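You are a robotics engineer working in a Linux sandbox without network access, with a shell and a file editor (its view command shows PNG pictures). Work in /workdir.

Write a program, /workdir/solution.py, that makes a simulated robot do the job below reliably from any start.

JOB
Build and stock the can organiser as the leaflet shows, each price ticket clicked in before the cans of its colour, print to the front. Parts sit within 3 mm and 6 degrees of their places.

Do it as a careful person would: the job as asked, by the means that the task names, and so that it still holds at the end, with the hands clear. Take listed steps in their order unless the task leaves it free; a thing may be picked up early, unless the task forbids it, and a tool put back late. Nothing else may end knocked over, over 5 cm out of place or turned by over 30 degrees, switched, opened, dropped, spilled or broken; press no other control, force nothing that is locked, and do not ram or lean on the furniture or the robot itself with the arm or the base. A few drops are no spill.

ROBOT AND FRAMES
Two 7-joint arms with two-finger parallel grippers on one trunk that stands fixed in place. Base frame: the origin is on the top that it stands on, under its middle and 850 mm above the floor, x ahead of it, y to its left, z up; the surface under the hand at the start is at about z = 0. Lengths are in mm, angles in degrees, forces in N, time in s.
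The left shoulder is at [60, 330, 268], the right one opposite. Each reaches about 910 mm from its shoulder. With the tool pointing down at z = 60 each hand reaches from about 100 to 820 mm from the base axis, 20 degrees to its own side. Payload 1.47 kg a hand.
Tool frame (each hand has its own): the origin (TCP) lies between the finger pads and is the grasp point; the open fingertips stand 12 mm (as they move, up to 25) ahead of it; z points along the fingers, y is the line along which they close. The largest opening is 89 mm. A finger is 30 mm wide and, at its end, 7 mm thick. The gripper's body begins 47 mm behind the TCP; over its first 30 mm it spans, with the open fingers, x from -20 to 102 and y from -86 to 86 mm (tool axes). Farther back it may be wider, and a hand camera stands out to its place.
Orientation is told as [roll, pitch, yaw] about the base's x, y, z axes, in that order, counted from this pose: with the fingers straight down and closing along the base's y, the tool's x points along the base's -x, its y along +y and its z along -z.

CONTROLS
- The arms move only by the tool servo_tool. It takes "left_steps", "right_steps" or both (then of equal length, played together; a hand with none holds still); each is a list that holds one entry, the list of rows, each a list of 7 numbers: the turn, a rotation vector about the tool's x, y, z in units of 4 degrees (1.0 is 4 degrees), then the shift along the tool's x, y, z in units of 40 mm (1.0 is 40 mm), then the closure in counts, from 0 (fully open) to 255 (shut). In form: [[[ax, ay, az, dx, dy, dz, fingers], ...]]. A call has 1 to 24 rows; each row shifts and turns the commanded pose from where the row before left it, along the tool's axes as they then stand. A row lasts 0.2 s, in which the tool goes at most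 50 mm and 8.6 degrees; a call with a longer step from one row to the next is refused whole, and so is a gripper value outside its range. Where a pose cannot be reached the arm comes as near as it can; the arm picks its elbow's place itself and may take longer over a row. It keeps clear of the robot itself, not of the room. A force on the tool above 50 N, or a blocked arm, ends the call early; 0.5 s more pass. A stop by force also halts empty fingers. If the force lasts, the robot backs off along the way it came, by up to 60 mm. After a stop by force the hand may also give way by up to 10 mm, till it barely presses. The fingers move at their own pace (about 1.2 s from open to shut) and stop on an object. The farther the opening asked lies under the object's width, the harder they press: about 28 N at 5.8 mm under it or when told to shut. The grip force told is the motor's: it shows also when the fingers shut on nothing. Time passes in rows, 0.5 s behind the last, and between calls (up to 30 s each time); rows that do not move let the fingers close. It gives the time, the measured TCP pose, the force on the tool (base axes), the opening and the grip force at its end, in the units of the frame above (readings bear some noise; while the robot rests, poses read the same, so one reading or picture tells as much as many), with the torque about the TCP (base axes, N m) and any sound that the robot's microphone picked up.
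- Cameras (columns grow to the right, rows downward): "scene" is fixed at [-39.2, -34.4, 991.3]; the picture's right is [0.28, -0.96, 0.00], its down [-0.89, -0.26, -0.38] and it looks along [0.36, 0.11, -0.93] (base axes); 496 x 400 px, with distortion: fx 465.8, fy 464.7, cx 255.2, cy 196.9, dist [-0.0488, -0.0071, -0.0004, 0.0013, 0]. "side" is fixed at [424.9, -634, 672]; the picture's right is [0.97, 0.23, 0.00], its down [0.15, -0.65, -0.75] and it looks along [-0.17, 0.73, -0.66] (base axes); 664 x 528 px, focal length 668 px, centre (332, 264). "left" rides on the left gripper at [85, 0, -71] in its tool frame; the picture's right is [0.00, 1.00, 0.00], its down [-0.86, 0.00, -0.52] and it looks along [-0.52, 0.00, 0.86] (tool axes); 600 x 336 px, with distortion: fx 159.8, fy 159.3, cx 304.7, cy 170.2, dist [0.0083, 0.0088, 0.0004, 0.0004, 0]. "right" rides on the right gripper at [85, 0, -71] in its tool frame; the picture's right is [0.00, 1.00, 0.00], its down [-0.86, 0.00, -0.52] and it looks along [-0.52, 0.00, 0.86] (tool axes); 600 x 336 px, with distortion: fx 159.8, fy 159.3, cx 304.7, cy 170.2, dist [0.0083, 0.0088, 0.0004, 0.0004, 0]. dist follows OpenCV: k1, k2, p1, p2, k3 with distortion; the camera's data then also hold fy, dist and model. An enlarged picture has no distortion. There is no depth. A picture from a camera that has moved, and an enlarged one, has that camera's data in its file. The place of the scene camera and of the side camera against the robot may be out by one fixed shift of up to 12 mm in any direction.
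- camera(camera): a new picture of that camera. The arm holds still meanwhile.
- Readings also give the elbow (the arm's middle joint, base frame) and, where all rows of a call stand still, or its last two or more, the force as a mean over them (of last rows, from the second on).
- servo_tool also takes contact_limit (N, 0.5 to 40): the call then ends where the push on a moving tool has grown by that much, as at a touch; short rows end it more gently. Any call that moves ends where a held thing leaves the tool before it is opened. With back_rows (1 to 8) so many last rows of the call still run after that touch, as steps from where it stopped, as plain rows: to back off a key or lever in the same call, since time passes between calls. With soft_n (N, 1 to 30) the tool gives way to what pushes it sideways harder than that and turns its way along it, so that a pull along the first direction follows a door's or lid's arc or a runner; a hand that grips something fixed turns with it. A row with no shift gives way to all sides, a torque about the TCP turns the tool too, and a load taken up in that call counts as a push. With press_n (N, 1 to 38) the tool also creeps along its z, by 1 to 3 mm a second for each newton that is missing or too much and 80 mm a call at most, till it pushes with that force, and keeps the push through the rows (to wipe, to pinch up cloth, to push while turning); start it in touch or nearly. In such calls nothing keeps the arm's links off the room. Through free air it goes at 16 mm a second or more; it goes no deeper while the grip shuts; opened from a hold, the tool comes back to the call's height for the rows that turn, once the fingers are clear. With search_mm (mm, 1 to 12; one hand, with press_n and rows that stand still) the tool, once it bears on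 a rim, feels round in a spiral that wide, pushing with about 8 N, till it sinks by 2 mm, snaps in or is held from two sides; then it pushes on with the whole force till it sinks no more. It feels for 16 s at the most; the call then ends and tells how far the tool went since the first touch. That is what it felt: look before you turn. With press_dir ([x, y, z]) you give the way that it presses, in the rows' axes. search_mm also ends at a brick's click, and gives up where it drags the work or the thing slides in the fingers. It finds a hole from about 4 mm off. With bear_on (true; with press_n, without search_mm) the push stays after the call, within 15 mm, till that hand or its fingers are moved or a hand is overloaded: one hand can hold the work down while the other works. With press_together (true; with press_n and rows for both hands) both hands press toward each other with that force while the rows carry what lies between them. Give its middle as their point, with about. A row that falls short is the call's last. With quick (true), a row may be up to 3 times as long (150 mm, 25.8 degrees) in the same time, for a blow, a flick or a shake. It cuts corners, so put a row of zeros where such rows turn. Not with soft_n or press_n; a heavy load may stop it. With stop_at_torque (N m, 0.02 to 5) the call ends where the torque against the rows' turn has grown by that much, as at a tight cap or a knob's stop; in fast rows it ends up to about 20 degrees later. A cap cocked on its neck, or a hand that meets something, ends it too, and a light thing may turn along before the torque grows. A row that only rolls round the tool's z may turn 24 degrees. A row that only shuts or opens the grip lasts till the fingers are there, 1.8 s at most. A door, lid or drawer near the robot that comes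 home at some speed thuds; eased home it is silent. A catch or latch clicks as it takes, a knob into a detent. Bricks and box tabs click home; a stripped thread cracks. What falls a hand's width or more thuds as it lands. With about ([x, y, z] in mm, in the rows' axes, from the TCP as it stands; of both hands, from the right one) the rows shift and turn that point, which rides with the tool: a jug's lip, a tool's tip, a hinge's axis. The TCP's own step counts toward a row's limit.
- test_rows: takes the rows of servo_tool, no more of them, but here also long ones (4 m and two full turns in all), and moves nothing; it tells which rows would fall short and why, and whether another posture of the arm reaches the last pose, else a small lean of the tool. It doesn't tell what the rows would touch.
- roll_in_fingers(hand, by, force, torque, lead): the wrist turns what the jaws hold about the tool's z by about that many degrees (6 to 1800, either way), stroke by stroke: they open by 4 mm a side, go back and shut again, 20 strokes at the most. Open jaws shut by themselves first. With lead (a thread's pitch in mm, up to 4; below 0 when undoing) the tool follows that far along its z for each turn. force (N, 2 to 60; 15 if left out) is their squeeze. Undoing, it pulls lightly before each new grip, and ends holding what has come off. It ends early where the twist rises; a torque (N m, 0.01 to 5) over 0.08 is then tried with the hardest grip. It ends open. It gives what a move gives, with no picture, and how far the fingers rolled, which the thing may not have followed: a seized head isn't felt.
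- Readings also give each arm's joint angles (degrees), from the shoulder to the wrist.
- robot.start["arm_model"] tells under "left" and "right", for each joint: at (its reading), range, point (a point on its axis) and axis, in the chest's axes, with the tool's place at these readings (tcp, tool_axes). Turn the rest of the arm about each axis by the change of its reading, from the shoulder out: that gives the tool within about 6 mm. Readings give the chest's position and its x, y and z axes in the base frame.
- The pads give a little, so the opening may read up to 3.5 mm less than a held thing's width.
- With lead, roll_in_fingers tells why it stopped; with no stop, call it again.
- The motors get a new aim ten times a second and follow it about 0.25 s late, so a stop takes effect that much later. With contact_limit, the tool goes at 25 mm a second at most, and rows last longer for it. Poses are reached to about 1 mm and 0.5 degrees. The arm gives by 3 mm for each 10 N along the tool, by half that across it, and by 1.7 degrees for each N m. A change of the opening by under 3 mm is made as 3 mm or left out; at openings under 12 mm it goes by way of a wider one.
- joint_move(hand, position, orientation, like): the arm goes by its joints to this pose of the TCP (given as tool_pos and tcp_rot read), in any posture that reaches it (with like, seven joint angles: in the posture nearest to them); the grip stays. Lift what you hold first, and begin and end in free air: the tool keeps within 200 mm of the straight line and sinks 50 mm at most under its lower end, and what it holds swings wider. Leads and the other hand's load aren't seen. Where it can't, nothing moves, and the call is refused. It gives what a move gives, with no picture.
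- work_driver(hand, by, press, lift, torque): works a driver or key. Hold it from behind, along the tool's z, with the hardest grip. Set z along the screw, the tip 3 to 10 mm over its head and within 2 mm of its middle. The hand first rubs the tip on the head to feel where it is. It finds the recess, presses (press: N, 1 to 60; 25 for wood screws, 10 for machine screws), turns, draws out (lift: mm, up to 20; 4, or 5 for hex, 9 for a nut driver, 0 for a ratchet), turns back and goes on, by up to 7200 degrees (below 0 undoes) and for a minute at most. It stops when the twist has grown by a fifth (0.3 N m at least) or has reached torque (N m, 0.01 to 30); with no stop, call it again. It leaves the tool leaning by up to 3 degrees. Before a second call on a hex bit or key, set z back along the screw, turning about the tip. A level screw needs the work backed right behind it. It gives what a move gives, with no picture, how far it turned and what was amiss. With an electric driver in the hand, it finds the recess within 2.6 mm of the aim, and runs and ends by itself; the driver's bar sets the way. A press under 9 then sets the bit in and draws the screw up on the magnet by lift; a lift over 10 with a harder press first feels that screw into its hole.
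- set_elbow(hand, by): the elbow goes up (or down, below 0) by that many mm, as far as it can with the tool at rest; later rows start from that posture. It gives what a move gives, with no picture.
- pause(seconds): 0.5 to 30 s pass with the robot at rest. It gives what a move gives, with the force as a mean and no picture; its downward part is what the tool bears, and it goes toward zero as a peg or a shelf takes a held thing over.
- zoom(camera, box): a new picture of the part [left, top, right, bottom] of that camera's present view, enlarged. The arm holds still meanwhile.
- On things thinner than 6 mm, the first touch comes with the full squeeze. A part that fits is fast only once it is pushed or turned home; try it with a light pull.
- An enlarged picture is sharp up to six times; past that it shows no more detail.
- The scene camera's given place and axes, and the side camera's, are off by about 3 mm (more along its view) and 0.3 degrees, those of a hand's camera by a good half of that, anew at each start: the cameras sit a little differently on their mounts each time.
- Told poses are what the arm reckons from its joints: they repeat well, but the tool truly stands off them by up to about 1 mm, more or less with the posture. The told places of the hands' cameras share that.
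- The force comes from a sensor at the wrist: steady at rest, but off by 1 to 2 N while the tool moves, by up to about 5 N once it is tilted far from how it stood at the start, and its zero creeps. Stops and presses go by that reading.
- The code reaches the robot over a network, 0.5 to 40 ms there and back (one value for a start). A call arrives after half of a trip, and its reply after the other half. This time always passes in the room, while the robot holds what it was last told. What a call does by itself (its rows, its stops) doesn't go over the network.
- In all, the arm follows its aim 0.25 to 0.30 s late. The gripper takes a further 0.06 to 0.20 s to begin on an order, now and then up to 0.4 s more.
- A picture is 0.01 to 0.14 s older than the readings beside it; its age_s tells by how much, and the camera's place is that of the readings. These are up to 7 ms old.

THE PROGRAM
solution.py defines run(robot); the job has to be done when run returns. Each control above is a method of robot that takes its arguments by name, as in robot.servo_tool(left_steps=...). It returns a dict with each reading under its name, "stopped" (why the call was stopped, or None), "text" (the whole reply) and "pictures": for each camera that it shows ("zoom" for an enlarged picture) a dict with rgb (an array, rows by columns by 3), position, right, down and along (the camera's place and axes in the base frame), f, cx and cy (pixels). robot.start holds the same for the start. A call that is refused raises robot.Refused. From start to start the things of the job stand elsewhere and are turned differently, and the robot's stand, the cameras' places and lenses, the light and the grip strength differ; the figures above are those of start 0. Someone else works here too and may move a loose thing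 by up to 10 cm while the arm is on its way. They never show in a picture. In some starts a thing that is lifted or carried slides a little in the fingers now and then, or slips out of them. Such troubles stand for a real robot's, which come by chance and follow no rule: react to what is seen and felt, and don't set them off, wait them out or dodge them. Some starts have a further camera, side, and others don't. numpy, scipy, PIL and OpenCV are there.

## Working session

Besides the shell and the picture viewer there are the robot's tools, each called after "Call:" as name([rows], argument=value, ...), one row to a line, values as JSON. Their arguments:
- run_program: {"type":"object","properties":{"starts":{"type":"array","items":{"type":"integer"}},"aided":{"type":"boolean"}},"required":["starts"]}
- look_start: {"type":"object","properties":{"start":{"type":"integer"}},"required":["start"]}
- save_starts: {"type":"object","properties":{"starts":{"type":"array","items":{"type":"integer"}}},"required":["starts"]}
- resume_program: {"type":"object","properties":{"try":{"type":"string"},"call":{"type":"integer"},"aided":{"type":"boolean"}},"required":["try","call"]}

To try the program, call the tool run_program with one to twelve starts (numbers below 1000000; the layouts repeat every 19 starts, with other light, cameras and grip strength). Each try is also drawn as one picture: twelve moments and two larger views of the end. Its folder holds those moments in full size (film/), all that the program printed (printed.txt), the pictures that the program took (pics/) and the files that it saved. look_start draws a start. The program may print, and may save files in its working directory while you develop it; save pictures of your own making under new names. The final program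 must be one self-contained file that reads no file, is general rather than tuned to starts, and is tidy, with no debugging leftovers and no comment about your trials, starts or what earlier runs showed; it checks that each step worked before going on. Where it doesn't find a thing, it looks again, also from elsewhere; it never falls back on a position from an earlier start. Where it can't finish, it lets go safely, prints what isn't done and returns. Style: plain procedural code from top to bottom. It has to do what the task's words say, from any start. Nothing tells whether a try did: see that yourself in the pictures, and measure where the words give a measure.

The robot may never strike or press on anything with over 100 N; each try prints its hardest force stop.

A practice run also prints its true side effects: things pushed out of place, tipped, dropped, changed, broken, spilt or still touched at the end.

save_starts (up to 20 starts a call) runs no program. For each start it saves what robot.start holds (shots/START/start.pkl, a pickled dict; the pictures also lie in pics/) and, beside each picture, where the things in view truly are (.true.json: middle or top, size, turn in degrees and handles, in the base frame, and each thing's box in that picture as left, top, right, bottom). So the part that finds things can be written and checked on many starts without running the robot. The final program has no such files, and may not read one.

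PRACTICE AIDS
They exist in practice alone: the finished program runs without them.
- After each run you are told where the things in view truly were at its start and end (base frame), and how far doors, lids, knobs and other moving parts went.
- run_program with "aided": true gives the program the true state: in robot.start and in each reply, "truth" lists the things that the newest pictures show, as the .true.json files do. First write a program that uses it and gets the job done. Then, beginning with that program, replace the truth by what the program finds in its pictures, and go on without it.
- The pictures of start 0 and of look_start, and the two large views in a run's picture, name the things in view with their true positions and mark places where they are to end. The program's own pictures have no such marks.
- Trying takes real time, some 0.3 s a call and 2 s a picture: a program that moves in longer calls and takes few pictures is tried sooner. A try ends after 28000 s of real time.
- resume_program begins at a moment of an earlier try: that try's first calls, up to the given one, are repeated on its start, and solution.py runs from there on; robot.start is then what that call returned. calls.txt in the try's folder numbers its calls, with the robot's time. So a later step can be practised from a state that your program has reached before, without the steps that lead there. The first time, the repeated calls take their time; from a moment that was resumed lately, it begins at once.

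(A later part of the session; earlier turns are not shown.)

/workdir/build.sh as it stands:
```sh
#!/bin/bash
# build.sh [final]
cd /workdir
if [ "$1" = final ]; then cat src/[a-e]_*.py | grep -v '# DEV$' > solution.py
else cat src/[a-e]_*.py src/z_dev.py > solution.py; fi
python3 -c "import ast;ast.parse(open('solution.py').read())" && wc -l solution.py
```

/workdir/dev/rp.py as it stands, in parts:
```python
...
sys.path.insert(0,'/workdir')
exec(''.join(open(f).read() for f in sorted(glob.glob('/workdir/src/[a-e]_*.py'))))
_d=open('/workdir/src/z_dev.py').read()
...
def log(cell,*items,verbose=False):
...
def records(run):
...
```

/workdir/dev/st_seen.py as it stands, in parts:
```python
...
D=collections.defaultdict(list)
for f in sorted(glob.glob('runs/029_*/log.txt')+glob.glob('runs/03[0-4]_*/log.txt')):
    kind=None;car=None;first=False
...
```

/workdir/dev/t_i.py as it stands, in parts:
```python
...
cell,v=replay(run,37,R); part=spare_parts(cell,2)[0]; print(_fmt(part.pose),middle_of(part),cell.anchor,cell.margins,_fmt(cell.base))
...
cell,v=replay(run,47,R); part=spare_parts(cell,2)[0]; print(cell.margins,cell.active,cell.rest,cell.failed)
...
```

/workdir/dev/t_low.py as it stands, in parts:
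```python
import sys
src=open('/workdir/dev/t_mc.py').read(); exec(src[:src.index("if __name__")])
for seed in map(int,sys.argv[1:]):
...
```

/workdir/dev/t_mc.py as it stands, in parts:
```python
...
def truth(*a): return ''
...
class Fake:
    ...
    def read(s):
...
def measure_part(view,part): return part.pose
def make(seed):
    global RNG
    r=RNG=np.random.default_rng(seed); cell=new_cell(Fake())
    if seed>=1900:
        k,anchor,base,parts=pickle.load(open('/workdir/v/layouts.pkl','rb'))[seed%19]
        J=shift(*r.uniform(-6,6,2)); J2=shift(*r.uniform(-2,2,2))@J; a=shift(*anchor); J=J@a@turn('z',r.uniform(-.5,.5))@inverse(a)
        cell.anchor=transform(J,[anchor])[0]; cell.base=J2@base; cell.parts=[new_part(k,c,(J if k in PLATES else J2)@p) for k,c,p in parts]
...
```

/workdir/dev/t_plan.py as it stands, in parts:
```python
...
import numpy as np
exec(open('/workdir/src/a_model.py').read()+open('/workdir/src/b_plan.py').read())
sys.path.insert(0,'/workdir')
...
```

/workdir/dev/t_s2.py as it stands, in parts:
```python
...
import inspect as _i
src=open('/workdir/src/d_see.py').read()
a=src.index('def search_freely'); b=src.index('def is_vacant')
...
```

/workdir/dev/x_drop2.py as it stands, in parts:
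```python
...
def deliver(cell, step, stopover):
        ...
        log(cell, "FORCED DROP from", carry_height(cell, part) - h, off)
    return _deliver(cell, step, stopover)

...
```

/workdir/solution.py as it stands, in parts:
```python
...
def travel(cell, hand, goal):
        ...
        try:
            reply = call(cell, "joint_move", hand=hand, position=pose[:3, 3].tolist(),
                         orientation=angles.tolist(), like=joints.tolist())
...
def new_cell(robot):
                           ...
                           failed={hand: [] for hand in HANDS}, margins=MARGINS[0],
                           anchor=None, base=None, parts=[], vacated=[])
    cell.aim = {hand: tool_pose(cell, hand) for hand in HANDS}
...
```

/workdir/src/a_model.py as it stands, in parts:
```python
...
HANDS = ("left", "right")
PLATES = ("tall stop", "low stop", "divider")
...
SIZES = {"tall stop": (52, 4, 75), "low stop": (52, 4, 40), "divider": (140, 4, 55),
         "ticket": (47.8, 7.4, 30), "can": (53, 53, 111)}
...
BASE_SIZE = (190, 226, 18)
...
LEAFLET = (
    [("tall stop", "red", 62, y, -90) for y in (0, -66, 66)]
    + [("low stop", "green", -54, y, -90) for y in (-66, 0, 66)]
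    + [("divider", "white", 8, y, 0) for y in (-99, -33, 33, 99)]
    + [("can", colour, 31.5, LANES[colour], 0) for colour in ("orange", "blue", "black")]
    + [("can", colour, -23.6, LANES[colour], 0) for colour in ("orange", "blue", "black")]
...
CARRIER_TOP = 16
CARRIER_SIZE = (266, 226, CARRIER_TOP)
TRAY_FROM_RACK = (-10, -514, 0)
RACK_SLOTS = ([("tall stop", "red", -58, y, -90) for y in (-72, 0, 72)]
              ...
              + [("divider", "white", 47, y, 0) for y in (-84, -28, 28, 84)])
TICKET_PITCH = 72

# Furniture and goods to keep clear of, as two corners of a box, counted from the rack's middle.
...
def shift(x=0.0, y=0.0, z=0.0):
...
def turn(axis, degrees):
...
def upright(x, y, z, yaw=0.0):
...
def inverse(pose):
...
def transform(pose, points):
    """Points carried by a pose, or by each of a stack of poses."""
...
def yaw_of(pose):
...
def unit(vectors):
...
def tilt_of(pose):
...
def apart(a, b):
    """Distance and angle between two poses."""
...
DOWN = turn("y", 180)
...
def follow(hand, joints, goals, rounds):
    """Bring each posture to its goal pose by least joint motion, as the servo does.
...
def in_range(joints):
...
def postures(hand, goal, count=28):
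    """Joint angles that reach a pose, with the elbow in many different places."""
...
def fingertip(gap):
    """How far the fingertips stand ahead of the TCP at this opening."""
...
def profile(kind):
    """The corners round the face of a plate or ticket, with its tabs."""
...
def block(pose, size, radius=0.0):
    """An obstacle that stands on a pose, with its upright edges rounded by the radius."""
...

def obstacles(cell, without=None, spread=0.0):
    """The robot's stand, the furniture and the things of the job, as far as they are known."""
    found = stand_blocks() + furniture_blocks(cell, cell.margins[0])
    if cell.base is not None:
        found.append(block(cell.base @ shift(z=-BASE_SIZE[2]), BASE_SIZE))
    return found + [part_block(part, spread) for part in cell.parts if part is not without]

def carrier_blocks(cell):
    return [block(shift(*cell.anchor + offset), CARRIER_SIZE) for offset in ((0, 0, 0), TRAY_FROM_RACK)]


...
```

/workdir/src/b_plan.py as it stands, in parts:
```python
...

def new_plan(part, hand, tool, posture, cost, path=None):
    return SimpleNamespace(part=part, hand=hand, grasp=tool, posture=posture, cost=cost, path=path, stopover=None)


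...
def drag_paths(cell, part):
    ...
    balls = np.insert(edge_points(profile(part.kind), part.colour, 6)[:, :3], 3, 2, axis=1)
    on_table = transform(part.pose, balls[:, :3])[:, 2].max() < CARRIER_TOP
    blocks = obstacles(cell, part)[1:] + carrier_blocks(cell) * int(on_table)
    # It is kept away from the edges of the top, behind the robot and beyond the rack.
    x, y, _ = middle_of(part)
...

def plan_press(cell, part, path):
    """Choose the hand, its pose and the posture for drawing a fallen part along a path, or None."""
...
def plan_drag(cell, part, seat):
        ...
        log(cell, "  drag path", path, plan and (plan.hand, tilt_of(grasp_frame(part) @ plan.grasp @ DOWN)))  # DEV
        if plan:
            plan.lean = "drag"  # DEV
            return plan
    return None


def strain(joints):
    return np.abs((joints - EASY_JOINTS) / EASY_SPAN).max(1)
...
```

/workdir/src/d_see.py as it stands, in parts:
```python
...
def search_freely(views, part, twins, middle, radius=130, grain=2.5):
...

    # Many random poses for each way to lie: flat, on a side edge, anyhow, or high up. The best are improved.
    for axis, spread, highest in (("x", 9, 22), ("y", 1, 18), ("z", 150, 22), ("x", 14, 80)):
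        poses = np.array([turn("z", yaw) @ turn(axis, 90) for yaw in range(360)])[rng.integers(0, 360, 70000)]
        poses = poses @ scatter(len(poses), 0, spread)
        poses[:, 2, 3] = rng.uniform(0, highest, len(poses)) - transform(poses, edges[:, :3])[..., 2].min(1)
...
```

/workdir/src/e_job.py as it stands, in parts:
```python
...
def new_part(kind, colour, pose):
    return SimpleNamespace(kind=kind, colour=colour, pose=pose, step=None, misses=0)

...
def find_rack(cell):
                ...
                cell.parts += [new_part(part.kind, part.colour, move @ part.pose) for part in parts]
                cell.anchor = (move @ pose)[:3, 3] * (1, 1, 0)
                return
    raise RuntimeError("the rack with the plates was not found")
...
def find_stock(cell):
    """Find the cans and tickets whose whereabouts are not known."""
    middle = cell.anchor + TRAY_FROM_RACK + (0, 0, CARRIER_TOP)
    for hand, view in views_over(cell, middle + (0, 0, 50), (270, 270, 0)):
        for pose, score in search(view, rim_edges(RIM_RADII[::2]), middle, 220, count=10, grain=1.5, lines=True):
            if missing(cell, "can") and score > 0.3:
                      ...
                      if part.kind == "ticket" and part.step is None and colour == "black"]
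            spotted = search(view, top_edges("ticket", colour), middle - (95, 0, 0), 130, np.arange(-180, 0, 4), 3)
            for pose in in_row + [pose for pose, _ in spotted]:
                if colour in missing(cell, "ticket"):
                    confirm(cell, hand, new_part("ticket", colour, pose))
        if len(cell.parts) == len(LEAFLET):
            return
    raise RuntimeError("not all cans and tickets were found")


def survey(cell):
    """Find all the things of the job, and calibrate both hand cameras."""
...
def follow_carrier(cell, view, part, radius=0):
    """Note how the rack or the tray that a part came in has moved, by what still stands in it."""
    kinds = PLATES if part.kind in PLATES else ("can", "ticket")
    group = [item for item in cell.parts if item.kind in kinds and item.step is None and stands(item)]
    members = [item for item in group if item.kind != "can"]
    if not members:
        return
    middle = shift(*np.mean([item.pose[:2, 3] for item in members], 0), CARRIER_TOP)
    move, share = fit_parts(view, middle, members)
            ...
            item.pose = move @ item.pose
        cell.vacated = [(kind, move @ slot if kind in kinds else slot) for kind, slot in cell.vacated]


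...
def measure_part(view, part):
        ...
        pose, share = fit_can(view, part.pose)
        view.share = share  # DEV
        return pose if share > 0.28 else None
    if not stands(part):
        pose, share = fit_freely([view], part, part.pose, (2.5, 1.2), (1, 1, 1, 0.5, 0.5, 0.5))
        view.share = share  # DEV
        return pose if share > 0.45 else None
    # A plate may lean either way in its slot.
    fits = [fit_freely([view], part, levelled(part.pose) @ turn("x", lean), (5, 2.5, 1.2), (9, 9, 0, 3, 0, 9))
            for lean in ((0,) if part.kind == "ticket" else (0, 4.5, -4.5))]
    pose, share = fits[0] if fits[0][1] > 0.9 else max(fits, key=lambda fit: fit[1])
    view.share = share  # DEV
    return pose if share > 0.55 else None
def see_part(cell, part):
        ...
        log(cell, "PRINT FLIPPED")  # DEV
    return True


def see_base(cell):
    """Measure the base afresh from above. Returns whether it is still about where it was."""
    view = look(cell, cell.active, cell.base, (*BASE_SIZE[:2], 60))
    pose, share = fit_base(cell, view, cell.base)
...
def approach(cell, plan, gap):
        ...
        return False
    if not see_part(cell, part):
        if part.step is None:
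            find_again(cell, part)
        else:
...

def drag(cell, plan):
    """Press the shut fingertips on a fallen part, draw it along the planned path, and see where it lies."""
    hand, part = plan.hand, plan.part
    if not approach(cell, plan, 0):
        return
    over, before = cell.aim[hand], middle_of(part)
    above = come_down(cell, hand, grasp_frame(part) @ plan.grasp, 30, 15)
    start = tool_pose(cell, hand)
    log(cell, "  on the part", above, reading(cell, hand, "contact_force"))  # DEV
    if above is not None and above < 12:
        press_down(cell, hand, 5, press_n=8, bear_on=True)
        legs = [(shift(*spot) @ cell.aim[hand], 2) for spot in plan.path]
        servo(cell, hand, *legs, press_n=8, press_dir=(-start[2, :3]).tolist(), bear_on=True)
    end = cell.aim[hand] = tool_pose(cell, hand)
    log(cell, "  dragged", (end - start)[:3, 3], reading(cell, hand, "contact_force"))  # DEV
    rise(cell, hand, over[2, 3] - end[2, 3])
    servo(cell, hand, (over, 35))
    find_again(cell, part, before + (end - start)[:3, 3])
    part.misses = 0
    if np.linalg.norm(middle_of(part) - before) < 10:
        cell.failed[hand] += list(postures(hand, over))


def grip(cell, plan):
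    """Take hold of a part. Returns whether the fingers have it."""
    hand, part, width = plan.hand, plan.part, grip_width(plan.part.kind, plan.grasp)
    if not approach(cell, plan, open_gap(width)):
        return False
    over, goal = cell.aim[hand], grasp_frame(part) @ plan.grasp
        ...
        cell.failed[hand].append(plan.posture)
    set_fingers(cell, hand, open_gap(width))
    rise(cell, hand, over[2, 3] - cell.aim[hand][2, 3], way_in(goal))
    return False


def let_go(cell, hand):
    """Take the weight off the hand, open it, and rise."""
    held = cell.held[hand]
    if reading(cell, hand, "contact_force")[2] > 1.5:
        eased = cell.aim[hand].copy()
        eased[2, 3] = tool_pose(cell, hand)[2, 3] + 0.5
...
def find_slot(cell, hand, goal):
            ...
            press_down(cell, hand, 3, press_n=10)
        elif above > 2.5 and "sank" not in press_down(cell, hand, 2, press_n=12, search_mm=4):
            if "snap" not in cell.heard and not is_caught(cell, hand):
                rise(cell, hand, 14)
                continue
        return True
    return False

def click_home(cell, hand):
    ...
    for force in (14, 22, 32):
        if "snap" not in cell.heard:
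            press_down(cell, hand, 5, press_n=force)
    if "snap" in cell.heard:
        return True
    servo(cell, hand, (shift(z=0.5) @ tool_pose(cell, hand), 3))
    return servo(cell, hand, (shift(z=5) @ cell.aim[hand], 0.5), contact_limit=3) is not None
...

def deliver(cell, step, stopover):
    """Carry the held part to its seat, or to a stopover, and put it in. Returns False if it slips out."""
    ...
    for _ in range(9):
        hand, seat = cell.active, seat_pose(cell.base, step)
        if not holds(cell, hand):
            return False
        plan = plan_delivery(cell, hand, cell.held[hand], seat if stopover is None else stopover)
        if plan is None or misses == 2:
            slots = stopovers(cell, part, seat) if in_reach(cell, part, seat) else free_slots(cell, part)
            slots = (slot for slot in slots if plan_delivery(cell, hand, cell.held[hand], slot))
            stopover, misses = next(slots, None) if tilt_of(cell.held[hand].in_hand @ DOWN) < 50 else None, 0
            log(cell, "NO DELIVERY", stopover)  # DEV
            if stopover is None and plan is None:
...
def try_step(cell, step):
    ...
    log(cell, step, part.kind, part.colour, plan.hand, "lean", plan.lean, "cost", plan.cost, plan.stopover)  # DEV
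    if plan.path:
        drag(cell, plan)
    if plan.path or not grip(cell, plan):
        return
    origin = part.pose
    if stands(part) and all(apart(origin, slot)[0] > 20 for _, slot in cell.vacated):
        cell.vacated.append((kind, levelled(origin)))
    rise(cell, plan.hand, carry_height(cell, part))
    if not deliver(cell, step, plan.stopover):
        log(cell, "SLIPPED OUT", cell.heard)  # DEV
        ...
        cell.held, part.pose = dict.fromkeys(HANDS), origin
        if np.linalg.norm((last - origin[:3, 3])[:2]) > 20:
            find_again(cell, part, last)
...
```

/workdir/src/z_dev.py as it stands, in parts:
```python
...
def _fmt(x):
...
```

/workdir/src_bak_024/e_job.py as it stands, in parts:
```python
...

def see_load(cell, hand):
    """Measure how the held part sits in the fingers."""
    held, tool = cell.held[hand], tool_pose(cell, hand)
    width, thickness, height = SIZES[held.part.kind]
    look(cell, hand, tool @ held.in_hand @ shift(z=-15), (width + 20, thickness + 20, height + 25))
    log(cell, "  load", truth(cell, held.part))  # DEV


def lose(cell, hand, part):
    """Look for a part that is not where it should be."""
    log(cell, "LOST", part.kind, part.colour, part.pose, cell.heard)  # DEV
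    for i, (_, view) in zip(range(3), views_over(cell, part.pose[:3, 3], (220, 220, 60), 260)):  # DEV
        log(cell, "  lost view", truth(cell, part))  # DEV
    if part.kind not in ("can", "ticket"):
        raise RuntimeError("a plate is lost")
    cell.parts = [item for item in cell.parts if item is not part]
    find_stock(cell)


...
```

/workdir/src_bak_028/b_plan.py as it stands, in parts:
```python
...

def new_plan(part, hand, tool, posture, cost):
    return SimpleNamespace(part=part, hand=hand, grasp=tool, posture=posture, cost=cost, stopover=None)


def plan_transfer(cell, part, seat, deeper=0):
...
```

```bash
cd /workdir && cat > /tmp/ed.py <<'E'
import re
def sub(path, old, new):
    s=open(path).read(); assert s.count(old)==1,(path,old,s.count(old)); open(path,'w').write(s.replace(old,new))
A,B,C,D,E=['/workdir/src/'+n for n in ('a_model.py','b_plan.py','c_move.py','d_see.py','e_job.py')]
E
cat > /tmp/e1.py <<'EOF'
exec(open('/tmp/ed.py').read())
sub(A,'''CARRIER_SIZE = (266, 226, CARRIER_TOP)
''','''CARRIER_SIZE = (262, 222)
''')
sub(A,'TICKET_PITCH = 72\n','TICKET_ROW, TICKET_PITCH = -100, 72\n')
sub(A,'''def obstacles(cell, without=None, spread=0.0):
    """The robot's stand, the furniture and the things of the job, as far as they are known."""
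    found = stand_blocks() + furniture_blocks(cell, cell.margins[0])
''','''def obstacles(cell, without=None, spread=0.0):
    """The robot's stand, the furniture and the things of the job, as far as they are known."""
    found = stand_blocks() + furniture_blocks(cell, cell.margins[0])
    found += [block(pose, (*CARRIER_SIZE, CARRIER_TOP - 2)) for pose in cell.carriers.values()]
''')
sub(A,'''def carrier_blocks(cell):
    return [block(shift(*cell.anchor + offset), CARRIER_SIZE) for offset in ((0, 0, 0), TRAY_FROM_RACK)]
''','''def is_over(carrier, point):
    return (np.abs(transform(inverse(carrier), [point])[0, :2]) < np.divide(CARRIER_SIZE, 2)).all()
''')

sub(B,'''def new_plan(part, hand, tool, posture, cost, path=None):
    return SimpleNamespace(part=part, hand=hand, grasp=tool, posture=posture, cost=cost, path=path, stopover=None)
''','''def new_plan(part, hand, tool, posture, cost):
    return SimpleNamespace(part=part, hand=hand, grasp=tool, posture=posture, cost=cost,
                           stroke=None, stopover=None)
''')
sub(B,'''    on_table = transform(part.pose, balls[:, :3])[:, 2].max() < CARRIER_TOP
    blocks = obstacles(cell, part)[1:] + carrier_blocks(cell) * int(on_table)
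''','''    on_table = transform(part.pose, balls[:, :3])[:, 2].max() < CARRIER_TOP
    blocks = obstacles(cell if on_table else imagine(cell, carriers={}), part)[1:]
''')
s=open(B).read()
i,j=s.index('def plan_press('),s.index('def strain(')
s=s[:i]+'''def pushing(part, path):
    """The stroke that pushes a fallen part along the start of a path, from the ground behind it."""
    move, middle = np.array(path[:6][-1]), middle_of(part)
    way = unit(move)
    rim = transform(part.pose, edge_points(profile(part.kind), part.colour, 2)[:, :3])
    rim = rim[np.abs((rim - middle)[:, :2] @ (way[1], -way[0])) < 10]
    rear = rim[np.argmin(rim[:, :2] @ way)]
    start = middle[:2] + way * ((rear - middle)[:2] @ way - 22)
    points = [(*start, level + 1.5) for level in (0, CARRIER_TOP, BASE_SIZE[2]) if level < rear[2]]
    return SimpleNamespace(starts=[(point, point[2]) for point in points], press=0,
                           path=np.linspace((0, 0), move + 12 * way, 7))


def drawing(part, path):
    """The stroke that draws a fallen part along a path by pressing on it, best where it is highest."""
    width, thickness, height = SIZES[part.kind]
    points = list(product((0, 12 - width / 2, width / 2 - 12), (0,), (height / 2, 8, height - 8)))
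    points = transform(part.pose, points) + (0, 0, thickness / 2)
    costs = np.linalg.norm(points - middle_of(part), axis=1) / 8 - points[:, 2]
    return SimpleNamespace(starts=list(zip(points, costs)), press=8, path=path[:12])


def plan_stroke(cell, part, stroke):
    """Choose the hand, its pose and the posture for a stroke with the shut fingertips, or None."""
    options = sorted(product(stroke.starts, range(0, 360, 30), (0, 20, -20, 40, -40, 55, -55)),
                     key=lambda option: option[0][1] + abs(option[2]) / 5)
    blocks, moves = obstacles(cell, part), np.array([shift(*spot) for spot in stroke.path])
    for ((point, _), yaw, lean), hand in product(options, active_first(cell)):
        tool = by_fingertips(upright(*point, yaw) @ DOWN, lean, 0)
        if not stroke.press and room_for([part_block(part)], tool[None], 0)[0] < 2:
            continue
        room = room_for(blocks, moves @ tool, 0, (3 if stroke.press else 0, 30, 60)).min()
        rows = stances_over(cell, hand, part, tool, room) if room > 1 else ()
        idle = arm_as_balls(cell, other(hand), cell.rest[other(hand)])
        for row in sorted(rows, key=lambda row: row[7])[:4]:
            joints, reached, _ = follow(hand, [row[:7]] * len(moves), moves @ tool, 12)
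            if (reached & in_range(joints)).all() and arm_gaps(blocks, hand, joints, idle).min() > 6:
                plan = new_plan(part, hand, inverse(grasp_frame(part)) @ tool, row[:7], row[7])
                return imagine(plan, stroke=stroke)
    return None


def plan_drag(cell, part, seat):
    """Plan to slide a fallen plate or ticket toward the nearest place where it can be picked up, or None."""
    paths = drag_paths(cell, part) if part.kind != "can" and in_reach(cell, part, seat) else []

    def can_be_picked_up(path):
        middle = middle_of(part) + (*path[-1], 0)
        on_carrier = any(is_over(carrier, middle) for carrier in cell.carriers.values())
        drop = middle[2] - CARRIER_TOP * on_carrier - SIZES[part.kind][1] / 2
        return plan_pick_up(*with_moved(cell, part, shift(*path[-1], -drop) @ laid_flat(part)), seat)

    useful = list(islice(filter(can_be_picked_up, paths), 6))
    for means, path in product((drawing, pushing) if part.stuck % 2 else (pushing, drawing), useful):
        plan = plan_stroke(cell, part, means(part, path))
        log(cell, "  drag path", means.__name__, path, plan and (plan.hand, tilt_of(grasp_frame(part) @ plan.grasp @ DOWN)))  # DEV
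        if plan:
            plan.lean = means.__name__  # DEV
            return plan
    return None


'''+s[j:]
open(B,'w').write(s)
sub(B,'''        if plan:
            plan.stopover = slot
            return plan
''','''        if plan:
            return imagine(plan, stopover=slot)
''')

sub(D,'''    # Many random poses for each way to lie: flat, on a side edge, anyhow, or high up. The best are improved.
    for axis, spread, highest in (("x", 9, 22), ("y", 1, 18), ("z", 150, 22), ("x", 14, 80)):
        poses = np.array([turn("z", yaw) @ turn(axis, 90) for yaw in range(360)])[rng.integers(0, 360, 70000)]
''','''    # Many random poses for each way to lie: flat, on its side or head, anyhow, or high up. The best are improved.
    for lie, spread, highest in ((turn("x", 90), 9, 22), (turn("y", 90), 1, 18), (turn("y", 180), 1, 18),
                                 (np.eye(4), 150, 22), (turn("x", 90), 14, 80)):
        poses = np.array([turn("z", yaw) @ lie for yaw in range(360)])[rng.integers(0, 360, 70000)]
''')

sub(E,'step=None, misses=0)','step=None, misses=0, stuck=0)')
sub(E,'''                cell.anchor = (move @ pose)[:3, 3] * (1, 1, 0)
''','''                cell.carriers["rack"] = move @ pose @ shift(z=-CARRIER_TOP)
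                cell.anchor = cell.carriers["rack"][:3, 3]
''')
sub(E,'''            spotted = search(view, top_edges("ticket", colour), middle - (95, 0, 0), 130, np.arange(-180, 0, 4), 3)
''','''            spotted = search(view, top_edges("ticket", colour), row, 130, np.arange(-180, 0, 4), 3)
''')
sub(E,'''    middle = cell.anchor + TRAY_FROM_RACK + (0, 0, CARRIER_TOP)
''','''    middle = cell.anchor + TRAY_FROM_RACK + (0, 0, CARRIER_TOP)
    row = middle + (TICKET_ROW, 0, 0)
''')
sub(E,'''        if len(cell.parts) == len(LEAFLET):
            return
''','''        if len(cell.parts) == len(LEAFLET):
            tickets = np.array([part.pose for part in cell.parts if part.kind == "ticket"])
            x, y = np.median(tickets[:, :2, 3], 0)
            cell.carriers["tray"] = upright(x, y, 0, np.median(yaw_of(tickets)) + 90) @ shift(-TICKET_ROW)
            return
''')
sub(E,'''    kinds = PLATES if part.kind in PLATES else ("can", "ticket")
    group = [item for item in cell.parts if item.kind in kinds and item.step is None and stands(item)]
    members = [item for item in group if item.kind != "can"]
    if not members:
        return
''','''    name = "rack" if part.kind in PLATES else "tray"
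    carrier = cell.carriers[name]
    group = [item for item in cell.parts if item.step is None and is_over(carrier, middle_of(item))]
    members = [item for item in group if item.kind != "can" and stands(item)]
    if not members or not is_over(carrier, middle_of(part)):
        return
''')
sub(E,'''        cell.vacated = [(kind, move @ slot if kind in kinds else slot) for kind, slot in cell.vacated]
''','''        cell.vacated = [(kind, move @ slot if is_over(carrier, slot[:3, 3]) else slot)
                        for kind, slot in cell.vacated]
        cell.carriers[name] = move @ carrier
''')
sub(E,'''    view.share = share  # DEV
    return pose if share > 0.55 else None
''','''    view.share = share  # DEV
    return pose if share > (0.55 if apart(pose, part.pose)[0] < 6 else 0.85) else None
''')
sub(E,'''def see_base(cell):
''','''def see_load(cell, hand):
    """Measure how a part that is pinched by two edges sits in the fingers, since it may have swung there."""
    held, tool = cell.held[hand], tool_pose(cell, hand)
    part, pinch = held.part, tool @ shift(z=fingertip(held.width) - 4)
    view = look(imagine(cell, parts=[]), hand, part.pose @ shift(z=-20), np.add(SIZES[part.kind], (20, 60, 30)))
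    fits = []
    for angle in sorted(range(-60, 61, 10), key=abs):
        swung = imagine(part, pose=pinch @ turn("y", angle) @ inverse(pinch) @ part.pose)
        move, share = fit_parts(view, pinch, [swung], (4, 0.5, 2, 1, 6, 2))
        fits.append((move @ swung.pose, share - 0.1 * bool(angle)))
    pose, share = max(fits, key=lambda fit: fit[1])
    log(cell, "  in hand", apart(pose, part.pose), share, "was", truth(cell, part), "now", truth(cell, part, pose), tilt_of(part.pose), tilt_of(pose), [fit[1] for fit in fits])  # DEV
    if share > 0.55:
        part.pose, held.in_hand = pose, inverse(tool) @ pose


def see_base(cell):
''')
sub(E,'''    if not see_part(cell, part):
        if part.step is None:
''','''    # A fallen part has just been seen from several sides, and may be hidden from this one.
    if not see_part(cell, part) and stands(part):
        if part.step is None:
''')
s=open(E).read()
i,j=s.index('def drag('),s.index('def grip(')
s=s[:i]+'''def drag(cell, plan):
    """Push or draw a fallen part along with the shut fingertips, and see where it lies then."""
    hand, part, press = plan.hand, plan.part, plan.stroke.press
    if not approach(cell, plan, 0):
        return
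    over, before = cell.aim[hand], middle_of(part)
    goal = grasp_frame(part) @ plan.grasp if press else shift(z=-carry_height(cell, part)) @ over
    above = come_down(cell, hand, goal, 30, 15 if press else 0)
    start = tool_pose(cell, hand)
    log(cell, "  on the part", above, reading(cell, hand, "contact_force"))  # DEV
    if above is not None and above < 12 and press:
        press_down(cell, hand, 5, press_n=press, bear_on=True)
        legs = [(shift(*spot) @ cell.aim[hand], 2) for spot in plan.stroke.path]
        servo(cell, hand, *legs, press_n=press, press_dir=(-start[2, :3]).tolist(), bear_on=True)
    elif above is not None and above < 2:
        servo(cell, hand, (shift(*plan.stroke.path[-1]) @ cell.aim[hand], 4), contact_limit=5)
    end = cell.aim[hand] = tool_pose(cell, hand)
    log(cell, "  dragged", (end - start)[:3, 3], reading(cell, hand, "contact_force"))  # DEV
    rise(cell, hand, over[2, 3] - end[2, 3])
    servo(cell, hand, (over, 35))
    find_again(cell, part, before + (end - start)[:3, 3])
    part.misses = 0
    if np.linalg.norm(middle_of(part) - before) < 10:
        cell.failed[hand] += list(postures(hand, over))
        part.stuck += 1


'''+s[j:]
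open(E,'w').write(s)
sub(E,'''    if not stands(part):
        cell.failed[hand] += list(postures(hand, over))
        part.misses += 1
    elif above is None:
        cell.failed[hand].append(plan.posture)
    set_fingers(cell, hand, open_gap(width))
    rise(cell, hand, over[2, 3] - cell.aim[hand][2, 3], way_in(goal))
    return False
''','''    set_fingers(cell, hand, open_gap(width))
    rise(cell, hand, over[2, 3] - cell.aim[hand][2, 3], way_in(goal))
    if not stands(part):
        cell.failed[hand] += list(postures(hand, over))
        part.misses += 1
        find_again(cell, part, middle_of(part))
    elif above is None:
        cell.failed[hand].append(plan.posture)
    return False
''')
sub(E,'''        elif above > 2.5 and "sank" not in press_down(cell, hand, 2, press_n=12, search_mm=4):
            if "snap" not in cell.heard and not is_caught(cell, hand):
                rise(cell, hand, 14)
                continue
        return True
''','''        elif above > 2.5 and "sank" not in press_down(cell, hand, 2, press_n=12, search_mm=4):
            if holds(cell, hand) and "snap" not in cell.heard and not is_caught(cell, hand):
                rise(cell, hand, 14)
                continue
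        return holds(cell, hand)
''')
sub(E,'''        if "snap" not in cell.heard:
            press_down(cell, hand, 5, press_n=force)
    if "snap" in cell.heard:
        return True
''','''        if "snap" not in cell.heard and holds(cell, hand):
            press_down(cell, hand, 5, press_n=force)
    if "snap" in cell.heard or not holds(cell, hand):
        return "snap" in cell.heard
''')
sub(E,'''        hand, seat = cell.active, seat_pose(cell.base, step)
        if not holds(cell, hand):
            return False
        plan = plan_delivery(cell, hand, cell.held[hand], seat if stopover is None else stopover)
        if plan is None or misses == 2:
            slots = stopovers(cell, part, seat) if in_reach(cell, part, seat) else free_slots(cell, part)
            slots = (slot for slot in slots if plan_delivery(cell, hand, cell.held[hand], slot))
            stopover, misses = next(slots, None) if tilt_of(cell.held[hand].in_hand @ DOWN) < 50 else None, 0
''','''        hand, held, seat = cell.active, cell.held[cell.active], seat_pose(cell.base, step)
        if not holds(cell, hand):
            return False
        if part.kind != "can" and held.width > 9 and (fallen or misses):
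            see_load(cell, hand)
        plan = plan_delivery(cell, hand, held, seat if stopover is None else stopover)
        if plan is None or misses == 2:
            slots = stopovers(cell, part, seat) if in_reach(cell, part, seat) else free_slots(cell, part)
            slots = (slot for slot in slots if plan_delivery(cell, hand, held, slot))
            stopover, misses = next(slots, None) if tilt_of(held.in_hand @ DOWN) < 50 else None, 0
''')
sub(E,'def deliver(cell, step, stopover):','def deliver(cell, step, stopover, fallen):')
sub(E,'''                return True
            rise(cell, hand, over[2, 3] - cell.aim[hand][2, 3])
''','''                return True
            if not holds(cell, hand):
                let_go(cell, hand)
                return False
            rise(cell, hand, over[2, 3] - cell.aim[hand][2, 3])
''')
sub(E,'''    if plan.path:
        drag(cell, plan)
    if plan.path or not grip(cell, plan):
        return
    origin = part.pose
    if stands(part) and all(apart(origin, slot)[0] > 20 for _, slot in cell.vacated):
''','''    if plan.stroke:
        drag(cell, plan)
    if plan.stroke or not grip(cell, plan):
        return
    origin, fallen = part.pose, not stands(part)
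    if not fallen and all(apart(origin, slot)[0] > 20 for _, slot in cell.vacated):
''')
sub(E,'    if not deliver(cell, step, plan.stopover):','    if not deliver(cell, step, plan.stopover, fallen):')
sub(E,'        if np.linalg.norm((last - origin[:3, 3])[:2]) > 20:','        if fallen or np.linalg.norm((last - origin[:3, 3])[:2]) > 20:')
EOF
python3 /tmp/e1.py && ./build.sh final && python3 dev/lint.py solution.py 115
sed -i 's/def deliver(cell, step, stopover):/def deliver(cell, step, stopover, fallen):/; s/_deliver(cell, step, stopover)/_deliver(cell, step, stopover, fallen)/' dev/x_drop[234].py
python3 - <<'E'
s=open('/workdir/dev/t_mc.py').read()
s=s.replace("def make(seed):","def make(seed):\n    cell,S=make0(seed); add_carriers(cell); return cell,S\ndef add_carriers(cell):\n    T=np.array([p.pose for p in cell.parts if p.kind=='ticket'])\n    cell.carriers={'rack':upright(*cell.anchor,yaw_of([p.pose for p in cell.parts if p.kind=='divider'][0])),'tray':upright(*np.median(T[:,:2,3],0),0,np.median(yaw_of(T))+90)@shift(100)}\ndef make0(seed):")
open('/workdir/dev/t_mc.py','w').write(s)
E
cat > dev/t_f.py <<'E'
# plan on stored states of old runs: t_f.py run:view:step ...
exec(open('/workdir/dev/rp.py').read())
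def state(run,k):
    R=records(run); cell=SimpleNamespace(**R[k]['state'])
    if not hasattr(cell,'carriers'):
        c0=SimpleNamespace(**next(r['state'] for r in R if len(r['state']['parts'])==19))
        T=np.array([p.pose for p in c0.parts if p.kind=='ticket'])
        cell.carriers={'rack':upright(*c0.anchor,yaw_of([p.pose for p in c0.parts if p.kind=='divider'][0])),'tray':upright(*np.median(T[:,:2,3],0),0,np.median(yaw_of(T))+90)@shift(100)}
    for p in cell.parts: p.misses=p.stuck=0
    cell.failed={h:[] for h in HANDS}; cell.held=dict.fromkeys(HANDS)
    return cell
if __name__=='__main__':
  for a in sys.argv[1:]:
    run,k,step=a.split(':'); cell=state(run,int(k)); step=int(step)
    cell.parts=[p for p in cell.parts if not (p.step is None and (p.kind,p.colour)==LEAFLET[step][:2] and stands(p))]
    part=spare_parts(cell,step)[0]
    print(a,'anchor',_fmt(cell.anchor),'base',_fmt(cell.base),'part',_fmt(part.pose),_fmt(middle_of(part)),_fmt(tilt_of(part.pose)))
    t=time.time(); plan=plan_step(cell,step)
    print('  ->',plan and (plan.hand,_fmt(plan.lean),_fmt(plan.cost),cell.margins,_fmt(grasp_frame(plan.part)@plan.grasp)),round(time.time()-t,1),'s',flush=True)
E
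export OMP_NUM_THREADS=1 OPENBLAS_NUM_THREADS=1
(python3 dev/t_f.py 034_start6:37:2 034_start1:80:9 034_start17:48:5 | cut -c1-200 > /tmp/o1 &  python3 dev/t_f.py 034_start17:104:9 034_start6:66:9 034_start1:91:17 | cut -c1-200 > /tmp/o2; wait); cat /tmp/o1 /tmp/o2; python3 dev/sum2.py 034_start13 034_start0 | grep -v 'drag path' | cut -c1-130 | head -70
```

```text
2245 solution.py
unused top []
unused in search {'score'}
undefined []
long []
lines 2245 functions 183
no doc ['run']
034_start6:37:2 anchor (363.6 515.7 0.00) base <330.1 260.1 18.0|-4.3> part <428.9 390.4 13.2|86.5> (466.3 388.2 12.8) 90.5
  -> None 0.4 s
034_start17:104:9 anchor (304.2 507.6 0.00) base <286.6 255.8 18.0|-0.1> part <337.0 611.8 19.1|-173.9> (334.0 637.8 10.8) 107.5
  drag path pushing ((0 0) (0 -12) (0 -24) (12 -36) (24 -48)) None
  drag path pushing ((0 0) (0 -12) (0 -24) (12 -36) (24 -48) (36 -60)) None
  drag path pushing ((0 0) (0 -12) (0 -24) (0 -36) (0 -48) (12 -60) (24 -72)) None
  drag path pushing ((0 0) (-12 0) (-24 0) (-36 -12) (-48 -24) (-60 -36) (-72 -48) (-84 -60)) None
  drag path pushing ((0 0) (0 -12) (0 -24) (-12 -36) (-24 -48) (-36 -60) (-48 -72) (-60 -84)) None
  drag path pushing ((0 0) (0 -12) (0 -24) (0 -36) (0 -48) (0 -60) (0 -72) (0 -84) (12 -96)) None
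  drag path drawing ((0 0) (0 -12) (0 -24) (12 -36) (24 -48)) (left 0.00)
  -> ('left', 'drawing', '13.0', (15, 22), '<336.1 619.4 43.6|-180.0>') 2.1 s
034_start6:66:9 anchor (363.6 515.7 0.00) base <329.8 260.2 18.0|-4.1> part <424.3 623.3 19.2|176.8> (425.8 649.4 10.6) 108.2
  drag path pushing ((0 0) (0 -12) (0 -24) (12 -36) (24 -48)) None
  drag path pushing ((0 0) (0 -12) (0 -24) (12 -36) (24 -48) (36 -60)) None
  drag path pushing ((0 0) (0 -12) (0 -24) (0 -36) (0 -48) (12 -60) (24 -72)) None
  drag path pushing ((0 0) (-12 0) (-24 0) (-36 -12) (-48 -24) (-60 -36) (-72 -48) (-84 -60)) None
  drag path pushing ((0 0) (0 -12) (0 -24) (0 -36) (-12 -48) (-24 -60) (-36 -72) (-48 -84) (-60 -96)) None
  drag path pushing ((0 0) (-12 -12) (-24 -24) (-36 -36) (-48 -48) (-60 -60) (-72 -72) (-84 -84) (-96 -96)) None
  drag path drawing ((0 0) (0 -12) (0 -24) (12 -36) (24 -48)) (left 0.00)
  -> ('left', 'drawing', '16.9', (15, 22), '<424.7 630.9 43.6|-150.0>') 2.2 s
034_start1:91:17 anchor (295.1 305.5 0.00) base <266.5 48.0 18.0|-4.1> part <126.6 -275.3 5.6|-87.9> (141.6 -274.8 5.1) 91.9
  drag path pushing ((0 0) (0 12) (0 24) (0 36) (0 48) (0 60) (-12 72)) None
  drag path pushing ((0 0) (0 12) (0 24) (0 36) (0 48) (0 60) (-12 72) (-24 84)) None
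  drag path pushing ((0 0) (0 12) (0 24) (0 36) (0 48) (0 60) (0 72) (0 84) (-12 96)) None
  drag path pushing ((0 0) (0 12) (0 24) (-12 36) (-24 48) (-36 60) (-48 72) (-60 84) (-72 96) (-84 108)) None
  drag path pushing ((0 0) (0 12) (0 24) (0 36) (0 48) (0 60) (0 72) (0 84) (0 96) (-12 108) (-24 120)) None
  drag path pushing ((0 0) (0 12) (0 24) (0 36) (0 48) (0 60) (0 72) (0 84) (-12 96) (-24 108) (-36 120) (-48 132)) None
  drag path drawing ((0 0) (0 12) (0 24) (0 36) (0 48) (0 60) (-12 72)) (left 20.0)
  -> ('left', 'drawing', '14.6', (15, 22), '<147.5 -263.7 37.0|60.0>') 4.0 s
== 034_start13
[0] #83 v25 down 16.1 0 (0.20 -0.40 0.20) ()
[1] [2] #127 v31 FORCED DROP front <168.9 402.8 30.0|-111.0>
#142 v35 spotted tall stop red <160.4 380.1 11.0|83.1> 0.93 tilt 90.2 true d(0.30 -0.20 0.10) yaw 0 tilt 90 
#142 v35 2 tall stop red left lean drag cost 12.4 None
#147 v36 on the part 0.57 (-0.10 -0.10 1.4)
#150 v36 dragged (49.0 -1.0 -14.9) (-3.1 -6.2 9.4)
#164 v40 spotted tall stop red <193.6 372.8 2.3|-88.3> 0.86 tilt 89.2 true d(0.90 -0.80 -0.80) yaw 0 tilt 90 
#164 v40 2 tall stop red left lean (fallen 0.00 2 52 0.72 2) cost 68.5 None
#171 v41 reached 12.8 (-1.1 -0.60 3.0)
#171 v41 GRIP FAILED 12.8 <256.5 374.9 35.9|1.7> 63.7
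#172 v41 2 tall stop red left lean (fallen 0.00 2 52 0.55 2) cost 69.6 None
#177 v42 reached 13.1 (-0.80 -0.60 2.0)
#177 v42 GRIP FAILED 13.1 <256.8 374.7 36.0|-178.0> 63.7
#178 v42 2 tall stop red right lean drag cost 5.7 None
#192 v43 on the part -0.91 (0.40 0.20 0.70)
#194 v43 dragged (-20.7 0.50 0.30) (3.4 0.60 8.1)
#217 v47 spotted tall stop red <171.3 371.6 1.8|91.0> 0.89 tilt 89.0 true d(1.2 -0.20 -0.40) yaw 0 tilt 90 
#217 v47 2 tall stop red left lean (fallen 15.0 2 52 1.0 6) cost 81.9 None
#225 v48 reached 13.2 (-0.90 0.20 1.6)
#225 v48 GRIP FAILED 13.2 <229.5 372.6 39.2|1.3> 63.7
#226 v48 2 tall stop red right lean drag cost 17.1 None
#242 v49 on the part -0.50 (0.30 0.00 1.3)
#244 v49 dragged (-1.0 22.9 0.10) (-0.70 -5.8 8.5)
#266 v53 spotted tall stop red <171.8 379.2 2.4|-90.7> 0.73 tilt 89.4 true d(0.70 0.20 -0.80) yaw 0 tilt 90 
#266 v53 2 tall stop red left lean drag cost 7.9 None
#272 v54 on the part -1.2 (-0.10 -0.20 0.90)
#275 v54 dragged (34.3 22.8 -0.10) (-2.3 -5.0 6.3)
#289 v58 spotted tall stop red <195.0 390.0 2.8|-91.6> 0.75 tilt 89.8 true d(0.50 -0.10 -0.90) yaw 0 tilt 90 
#289 v58 2 tall stop red left lean (fallen 15.0 2 52 9.0 6) cost 61.2 None
#295 v59 reached 12.9 (-0.60 0.00 2.1)
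#295 v59 GRIP FAILED 12.9 <253.7 388.4 39.3|178.5> 63.4
#296 v59 2 tall stop red right lean drag cost 3.5 None
#309 v60 on the part 2.3 (1.2 -0.50 0.50)
#311 v60 dragged (-33.2 11.8 -3.0) (3.1 -4.3 7.5)
#332 v64 spotted tall stop red <193.0 390.0 2.8|87.7> 0.80 tilt 90.3 true d(0.60 0.30 -0.70) yaw 0 tilt 90 
#332 v64 2 tall stop red left lean drag cost 5.7 None
#339 v65 on the part -0.65 (0.00 0.00 1.1)
#341 v65 dragged (-34.0 11.1 0.10) (2.6 -3.5 6.6)
#355 v69 spotted tall stop red <162.2 398.8 2.2|86.8> 0.80 tilt 89.8 true d(1.4 0.10 -0.30) yaw 0 tilt 90 
#355 v69 2 tall stop red left lean drag cost 11.1 None
#361 v70 on the part -0.70 (0.60 -0.50 0.90)
#363 v70 dragged (-22.4 11.3 -0.20) (2.6 -3.7 7.5)
#377 v74 spotted tall stop red <142.7 407.5 2.2|85.3> 0.82 tilt 89.3 true d(0.90 0.20 -0.60) yaw 0 tilt 90 
[3] #394 v77 down 9.3 0 (0.40 -0.60 0.60) ()
#406 v78 OUT OF ITS PLACE
[3] [4] #430 v83 seen None 0.00 False False true d(14.5 -38.8 0.00) yaw -5 tilt 0
x0.25 x0.22 x0.27 x0.23 x0.32 x0.15 x0.26 x0.21 x0.35 #549 v120 spotted low stop green <468.8 210.9 26.9|-65.2> 0.54 tilt 90.8 tru
[4] #565 v123 down 15.5 0 (-0.10 0.20 1.5) ()
#573 v124 5 low stop green left lean drag cost 10.1 None
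#578 v125 seen None 0.00 False False true d(1.0 -0.80 -1.7) yaw 73 tilt 180
#594 v130 spotted low stop green <469.0 210.8 22.2|111.9> 0.60 tilt 89.8 true d(0.80 -0.60 2.8) yaw 76 tilt 180 
#594 v130 5 low stop green right lean drag cost 13.2 None
#602 v131 seen None 0.45 False False true d(0.80 -0.60 2.8) yaw 76 tilt 180
#621 v136 spotted low stop green <468.1 211.1 22.1|95.1> 0.52 tilt 90.1 true d(1.7 -0.90 2.9) yaw -87 tilt 180 
#621 v136 5 low stop green left lean drag cost 11.9 None
#625 v137 seen None 0.00 False False true d(1.7 -0.90 2.9) yaw -87 tilt 180
#641 v142 spotted low stop green <468.2 211.1 21.7|85.9> 0.55 tilt 90.4 true d(1.6 -0.70 3.4) yaw -77 tilt 180 
#641 v142 5 low stop green left lean drag cost 11.9 None
#645 v143 seen None 0.00 False False true d(1.6 -0.70 3.4) yaw -77 tilt 180
#661 v148 spotted low stop green <468.6 209.9 27.3|160.4> 0.58 tilt 88.7 true d(1.2 0.40 -2.6) yaw 27 tilt 180 
#661 v148 5 low stop green left lean drag cost 14.0 None
#665 v149 seen None 0.44 False False true d(1.2 0.40 -2.6) yaw 27 tilt 180
#681 v154 spotted low stop green <468.5 210.0 27.3|137.9> 0.60 tilt 89.2 true d(1.3 0.30 -2.5) yaw 50 tilt 180 
#681 v154 5 low stop green left lean drag cost 14.7 None
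#685 v155 seen None 0.39 False False true d(1.3 0.30 -2.5) yaw 50 tilt 180
#701 v160 spotted low stop green <468.4 210.2 26.8|107.7> 0.56 tilt 89.8 true d(1.4 0.20 -1.8) yaw 80 tilt 180 
#701 v160 5 low stop green left lean drag cost 9.5 None
#707 v161 on the part -5.0 (0.50 -0.10 -0.40)
#709 v161 dragged (-18.6 0.50 -38.4) (5.4 0.00 8.0)Traceback (most recent call last):
  File "/workdir/dev/t_f.py", line 16, in <module>
    part=spare_parts(cell,step)[0]
         ~~~~~~~~~~~~~~~~~~~~~~^^^
IndexError: list index out of range
```

```bash
cd /workdir && python3 - <<'E'
exec(open('/tmp/ed.py').read())
sub(E,'anchor=None, base=None, parts=[], vacated=[])','anchor=None, carriers={}, base=None, parts=[], vacated=[])')
import glob,re,os
n=0
for d in sorted(glob.glob('runs/0*')):
    if not os.path.exists(d+'/log.txt') or not os.path.exists(d+'/solution.py'): continue
    if 'FORCED' in open(d+'/solution.py').read(): continue
    L=open(d+'/log.txt').read().splitlines()
    full=sum(' can ' in l and 'lean' in l for l in L)
    n+=full>=6
    step=''
    for i,l in enumerate(L):
        m=re.search(r' (\d+ \w[\w ]*?) lean',l)
        if m: step=m.group(1)
        if 'left the tool' in l:
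            nxt=[re.sub(' +',' ',x)[:110] for x in L[i+1:i+9] if re.search('spotted|seen|HEARD',x)][:2]
            print(d[5:],'|',step,'|',l.split()[0],'joint_move' if 'joint_move' in l else 'servo',' || '.join(' '.join(x.split()[3:11]) for x in nxt))
print(n,'full runs')
E
```

```text
020_start38 | 18 ticket black left | 633 servo 
020_start39 | 3 low stop green left | 154 servo 
020_start40 | 9 divider white left | 393 servo 
020_start41 | 2 tall stop red left | 130 servo 
020_start50 | 4 low stop green left | 226 servo 
020_start51 | 10 can orange left | 327 servo seen <380.1 -5.9 16.0|3.0> 0.38 (0.32 1.0) true
020_start51 | 15 can black right | 582 servo seen <381.6 67.4 16.0|-25.0> 0.42 (0.95 1.0) true
021_start38 | 0 divider white left | 579 servo seen None 0.21 False true d(27.7 -21.9 -20.5)
021_start38 | 0 tall stop red right | 740 servo seen None 0.29 False true d(-1.3 -9.0 -30.5)
021_start41 | 0 tall stop red left | 701 servo seen <241.1 505.1 16.0|-85.1> 0.98 (0.26 0.16) true
021_start51 | 0 tall stop red left | 724 servo 
022_start59 | 3 low stop green right | 173 servo seen <204.8 374.7 16.0|-87.4> 1.0 (0.30 0.22) true
022_start59 | 5 low stop green right | 281 servo seen <212.2 230.6 16.0|-87.4> 1.0 (0.06 0.01) true
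022_start59 | 15 can black left | 611 servo HEARD thud || seen <378.0 -136.7 16.0|-22.0> 0.41 (2.7 1.00) true
022_start65 | 10 can orange left | 372 servo seen <379.1 -5.8 16.0|-1.0> 0.34 (1.2 2.0) true
022_start65 | 10 can orange left | 385 servo seen <379.5 -9.1 16.0|-3.0> 0.33 (3.3 2.0) true
028_start100 | 10 can orange left | 366 servo seen <430.4 -158.1 16.0|1.0> 0.56 (1.2 0.00) 0.00
028_start106 | 9 divider white left | 345 servo seen <387.1 271.9 16.0|-1.3> 0.96 (0.14 0.15) 0.06
028_start108 | 14 can blue left | 502 joint_move HEARD thud || ~can spotted <319.5 46.7 0.0|0.0> 0.25 (blue blue
028_start111 | 8 divider white left | 292 servo seen None 0.26 False False || spotted divider white <368.9 479.9 19.1|-0.4> 0.80 tilt
028_start111 | 13 can orange left | 543 servo ~can spotted <289.9 56.0 0.0|0.0> 0.17 (orange orange || ~can spotted <280.9 65.0 16.0|0.0> 0.58 (orange orange
029_start117 | 6 divider white left | 243 servo HEARD thud || seen <335.8 597.1 16.0|3.9> 1.0 (0.27 0.39) 0.36
029_start122 | 7 divider white left | 314 servo seen <355.1 534.7 16.0|-0.2> 0.93 (0.44 0.03) 0.06
029_start126 | 3 low stop green left | 139 servo seen <198.7 536.0 16.0|-89.9> 1.0 (0.00 0.08) 0.07
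029_start126 | 3 low stop green left | 149 servo seen <198.3 535.8 16.0|-90.1> 1.0 (0.06 0.18) 0.15
029_start126 | 7 divider white left | 307 servo seen <348.6 492.4 16.0|-0.1> 0.97 (0.44 0.13) 0.04
029_start127 | 3 low stop green left | 174 servo HEARD thud || spotted low stop green <326.3 188.0 18.8|7.8> 0.94
029_start130 | 1 tall stop red left | 112 joint_move HEARD thud || spotted tall stop red <331.2 301.8 21.5|176.8> 0.91
029_start130 | 6 divider white left | 336 servo seen <354.7 590.7 16.0|-0.1> 1.0 (0.33 0.46) 0.48
030_start141 | 11 can blue left | 562 joint_move HEARD thud || ~can spotted <414.4 15.9 0.0|0.0> 0.32 (blue blue
030_start141 | 11 can blue left | 594 servo seen <279.4 -8.1 16.0|50.0> 0.56 (0.40 1.0) 0.00
031_start209 | 3 low stop green right | 169 joint_move HEARD thud || spotted low stop green <343.1 106.3 23.3|91.9> 0.28
031_start212 | 3 low stop green left | 154 servo seen <187.5 573.9 16.0|-85.8> 1.0 (0.47 0.15) 0.14
031_start213 | 10 can orange left | 388 servo seen <381.3 -7.7 16.0|0.0> 0.51 (1.5 1.0) 0.00
031_start221 | 0 tall stop red left | 89 servo seen None 0.00 False False || spotted tall stop red <275.3 583.9 16.3|69.8> 0.88
031_start222 | 7 divider white left | 260 servo seen <353.4 534.0 16.0|-0.0> 1.0 (0.38 0.04) 0.35
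55 full runs
```

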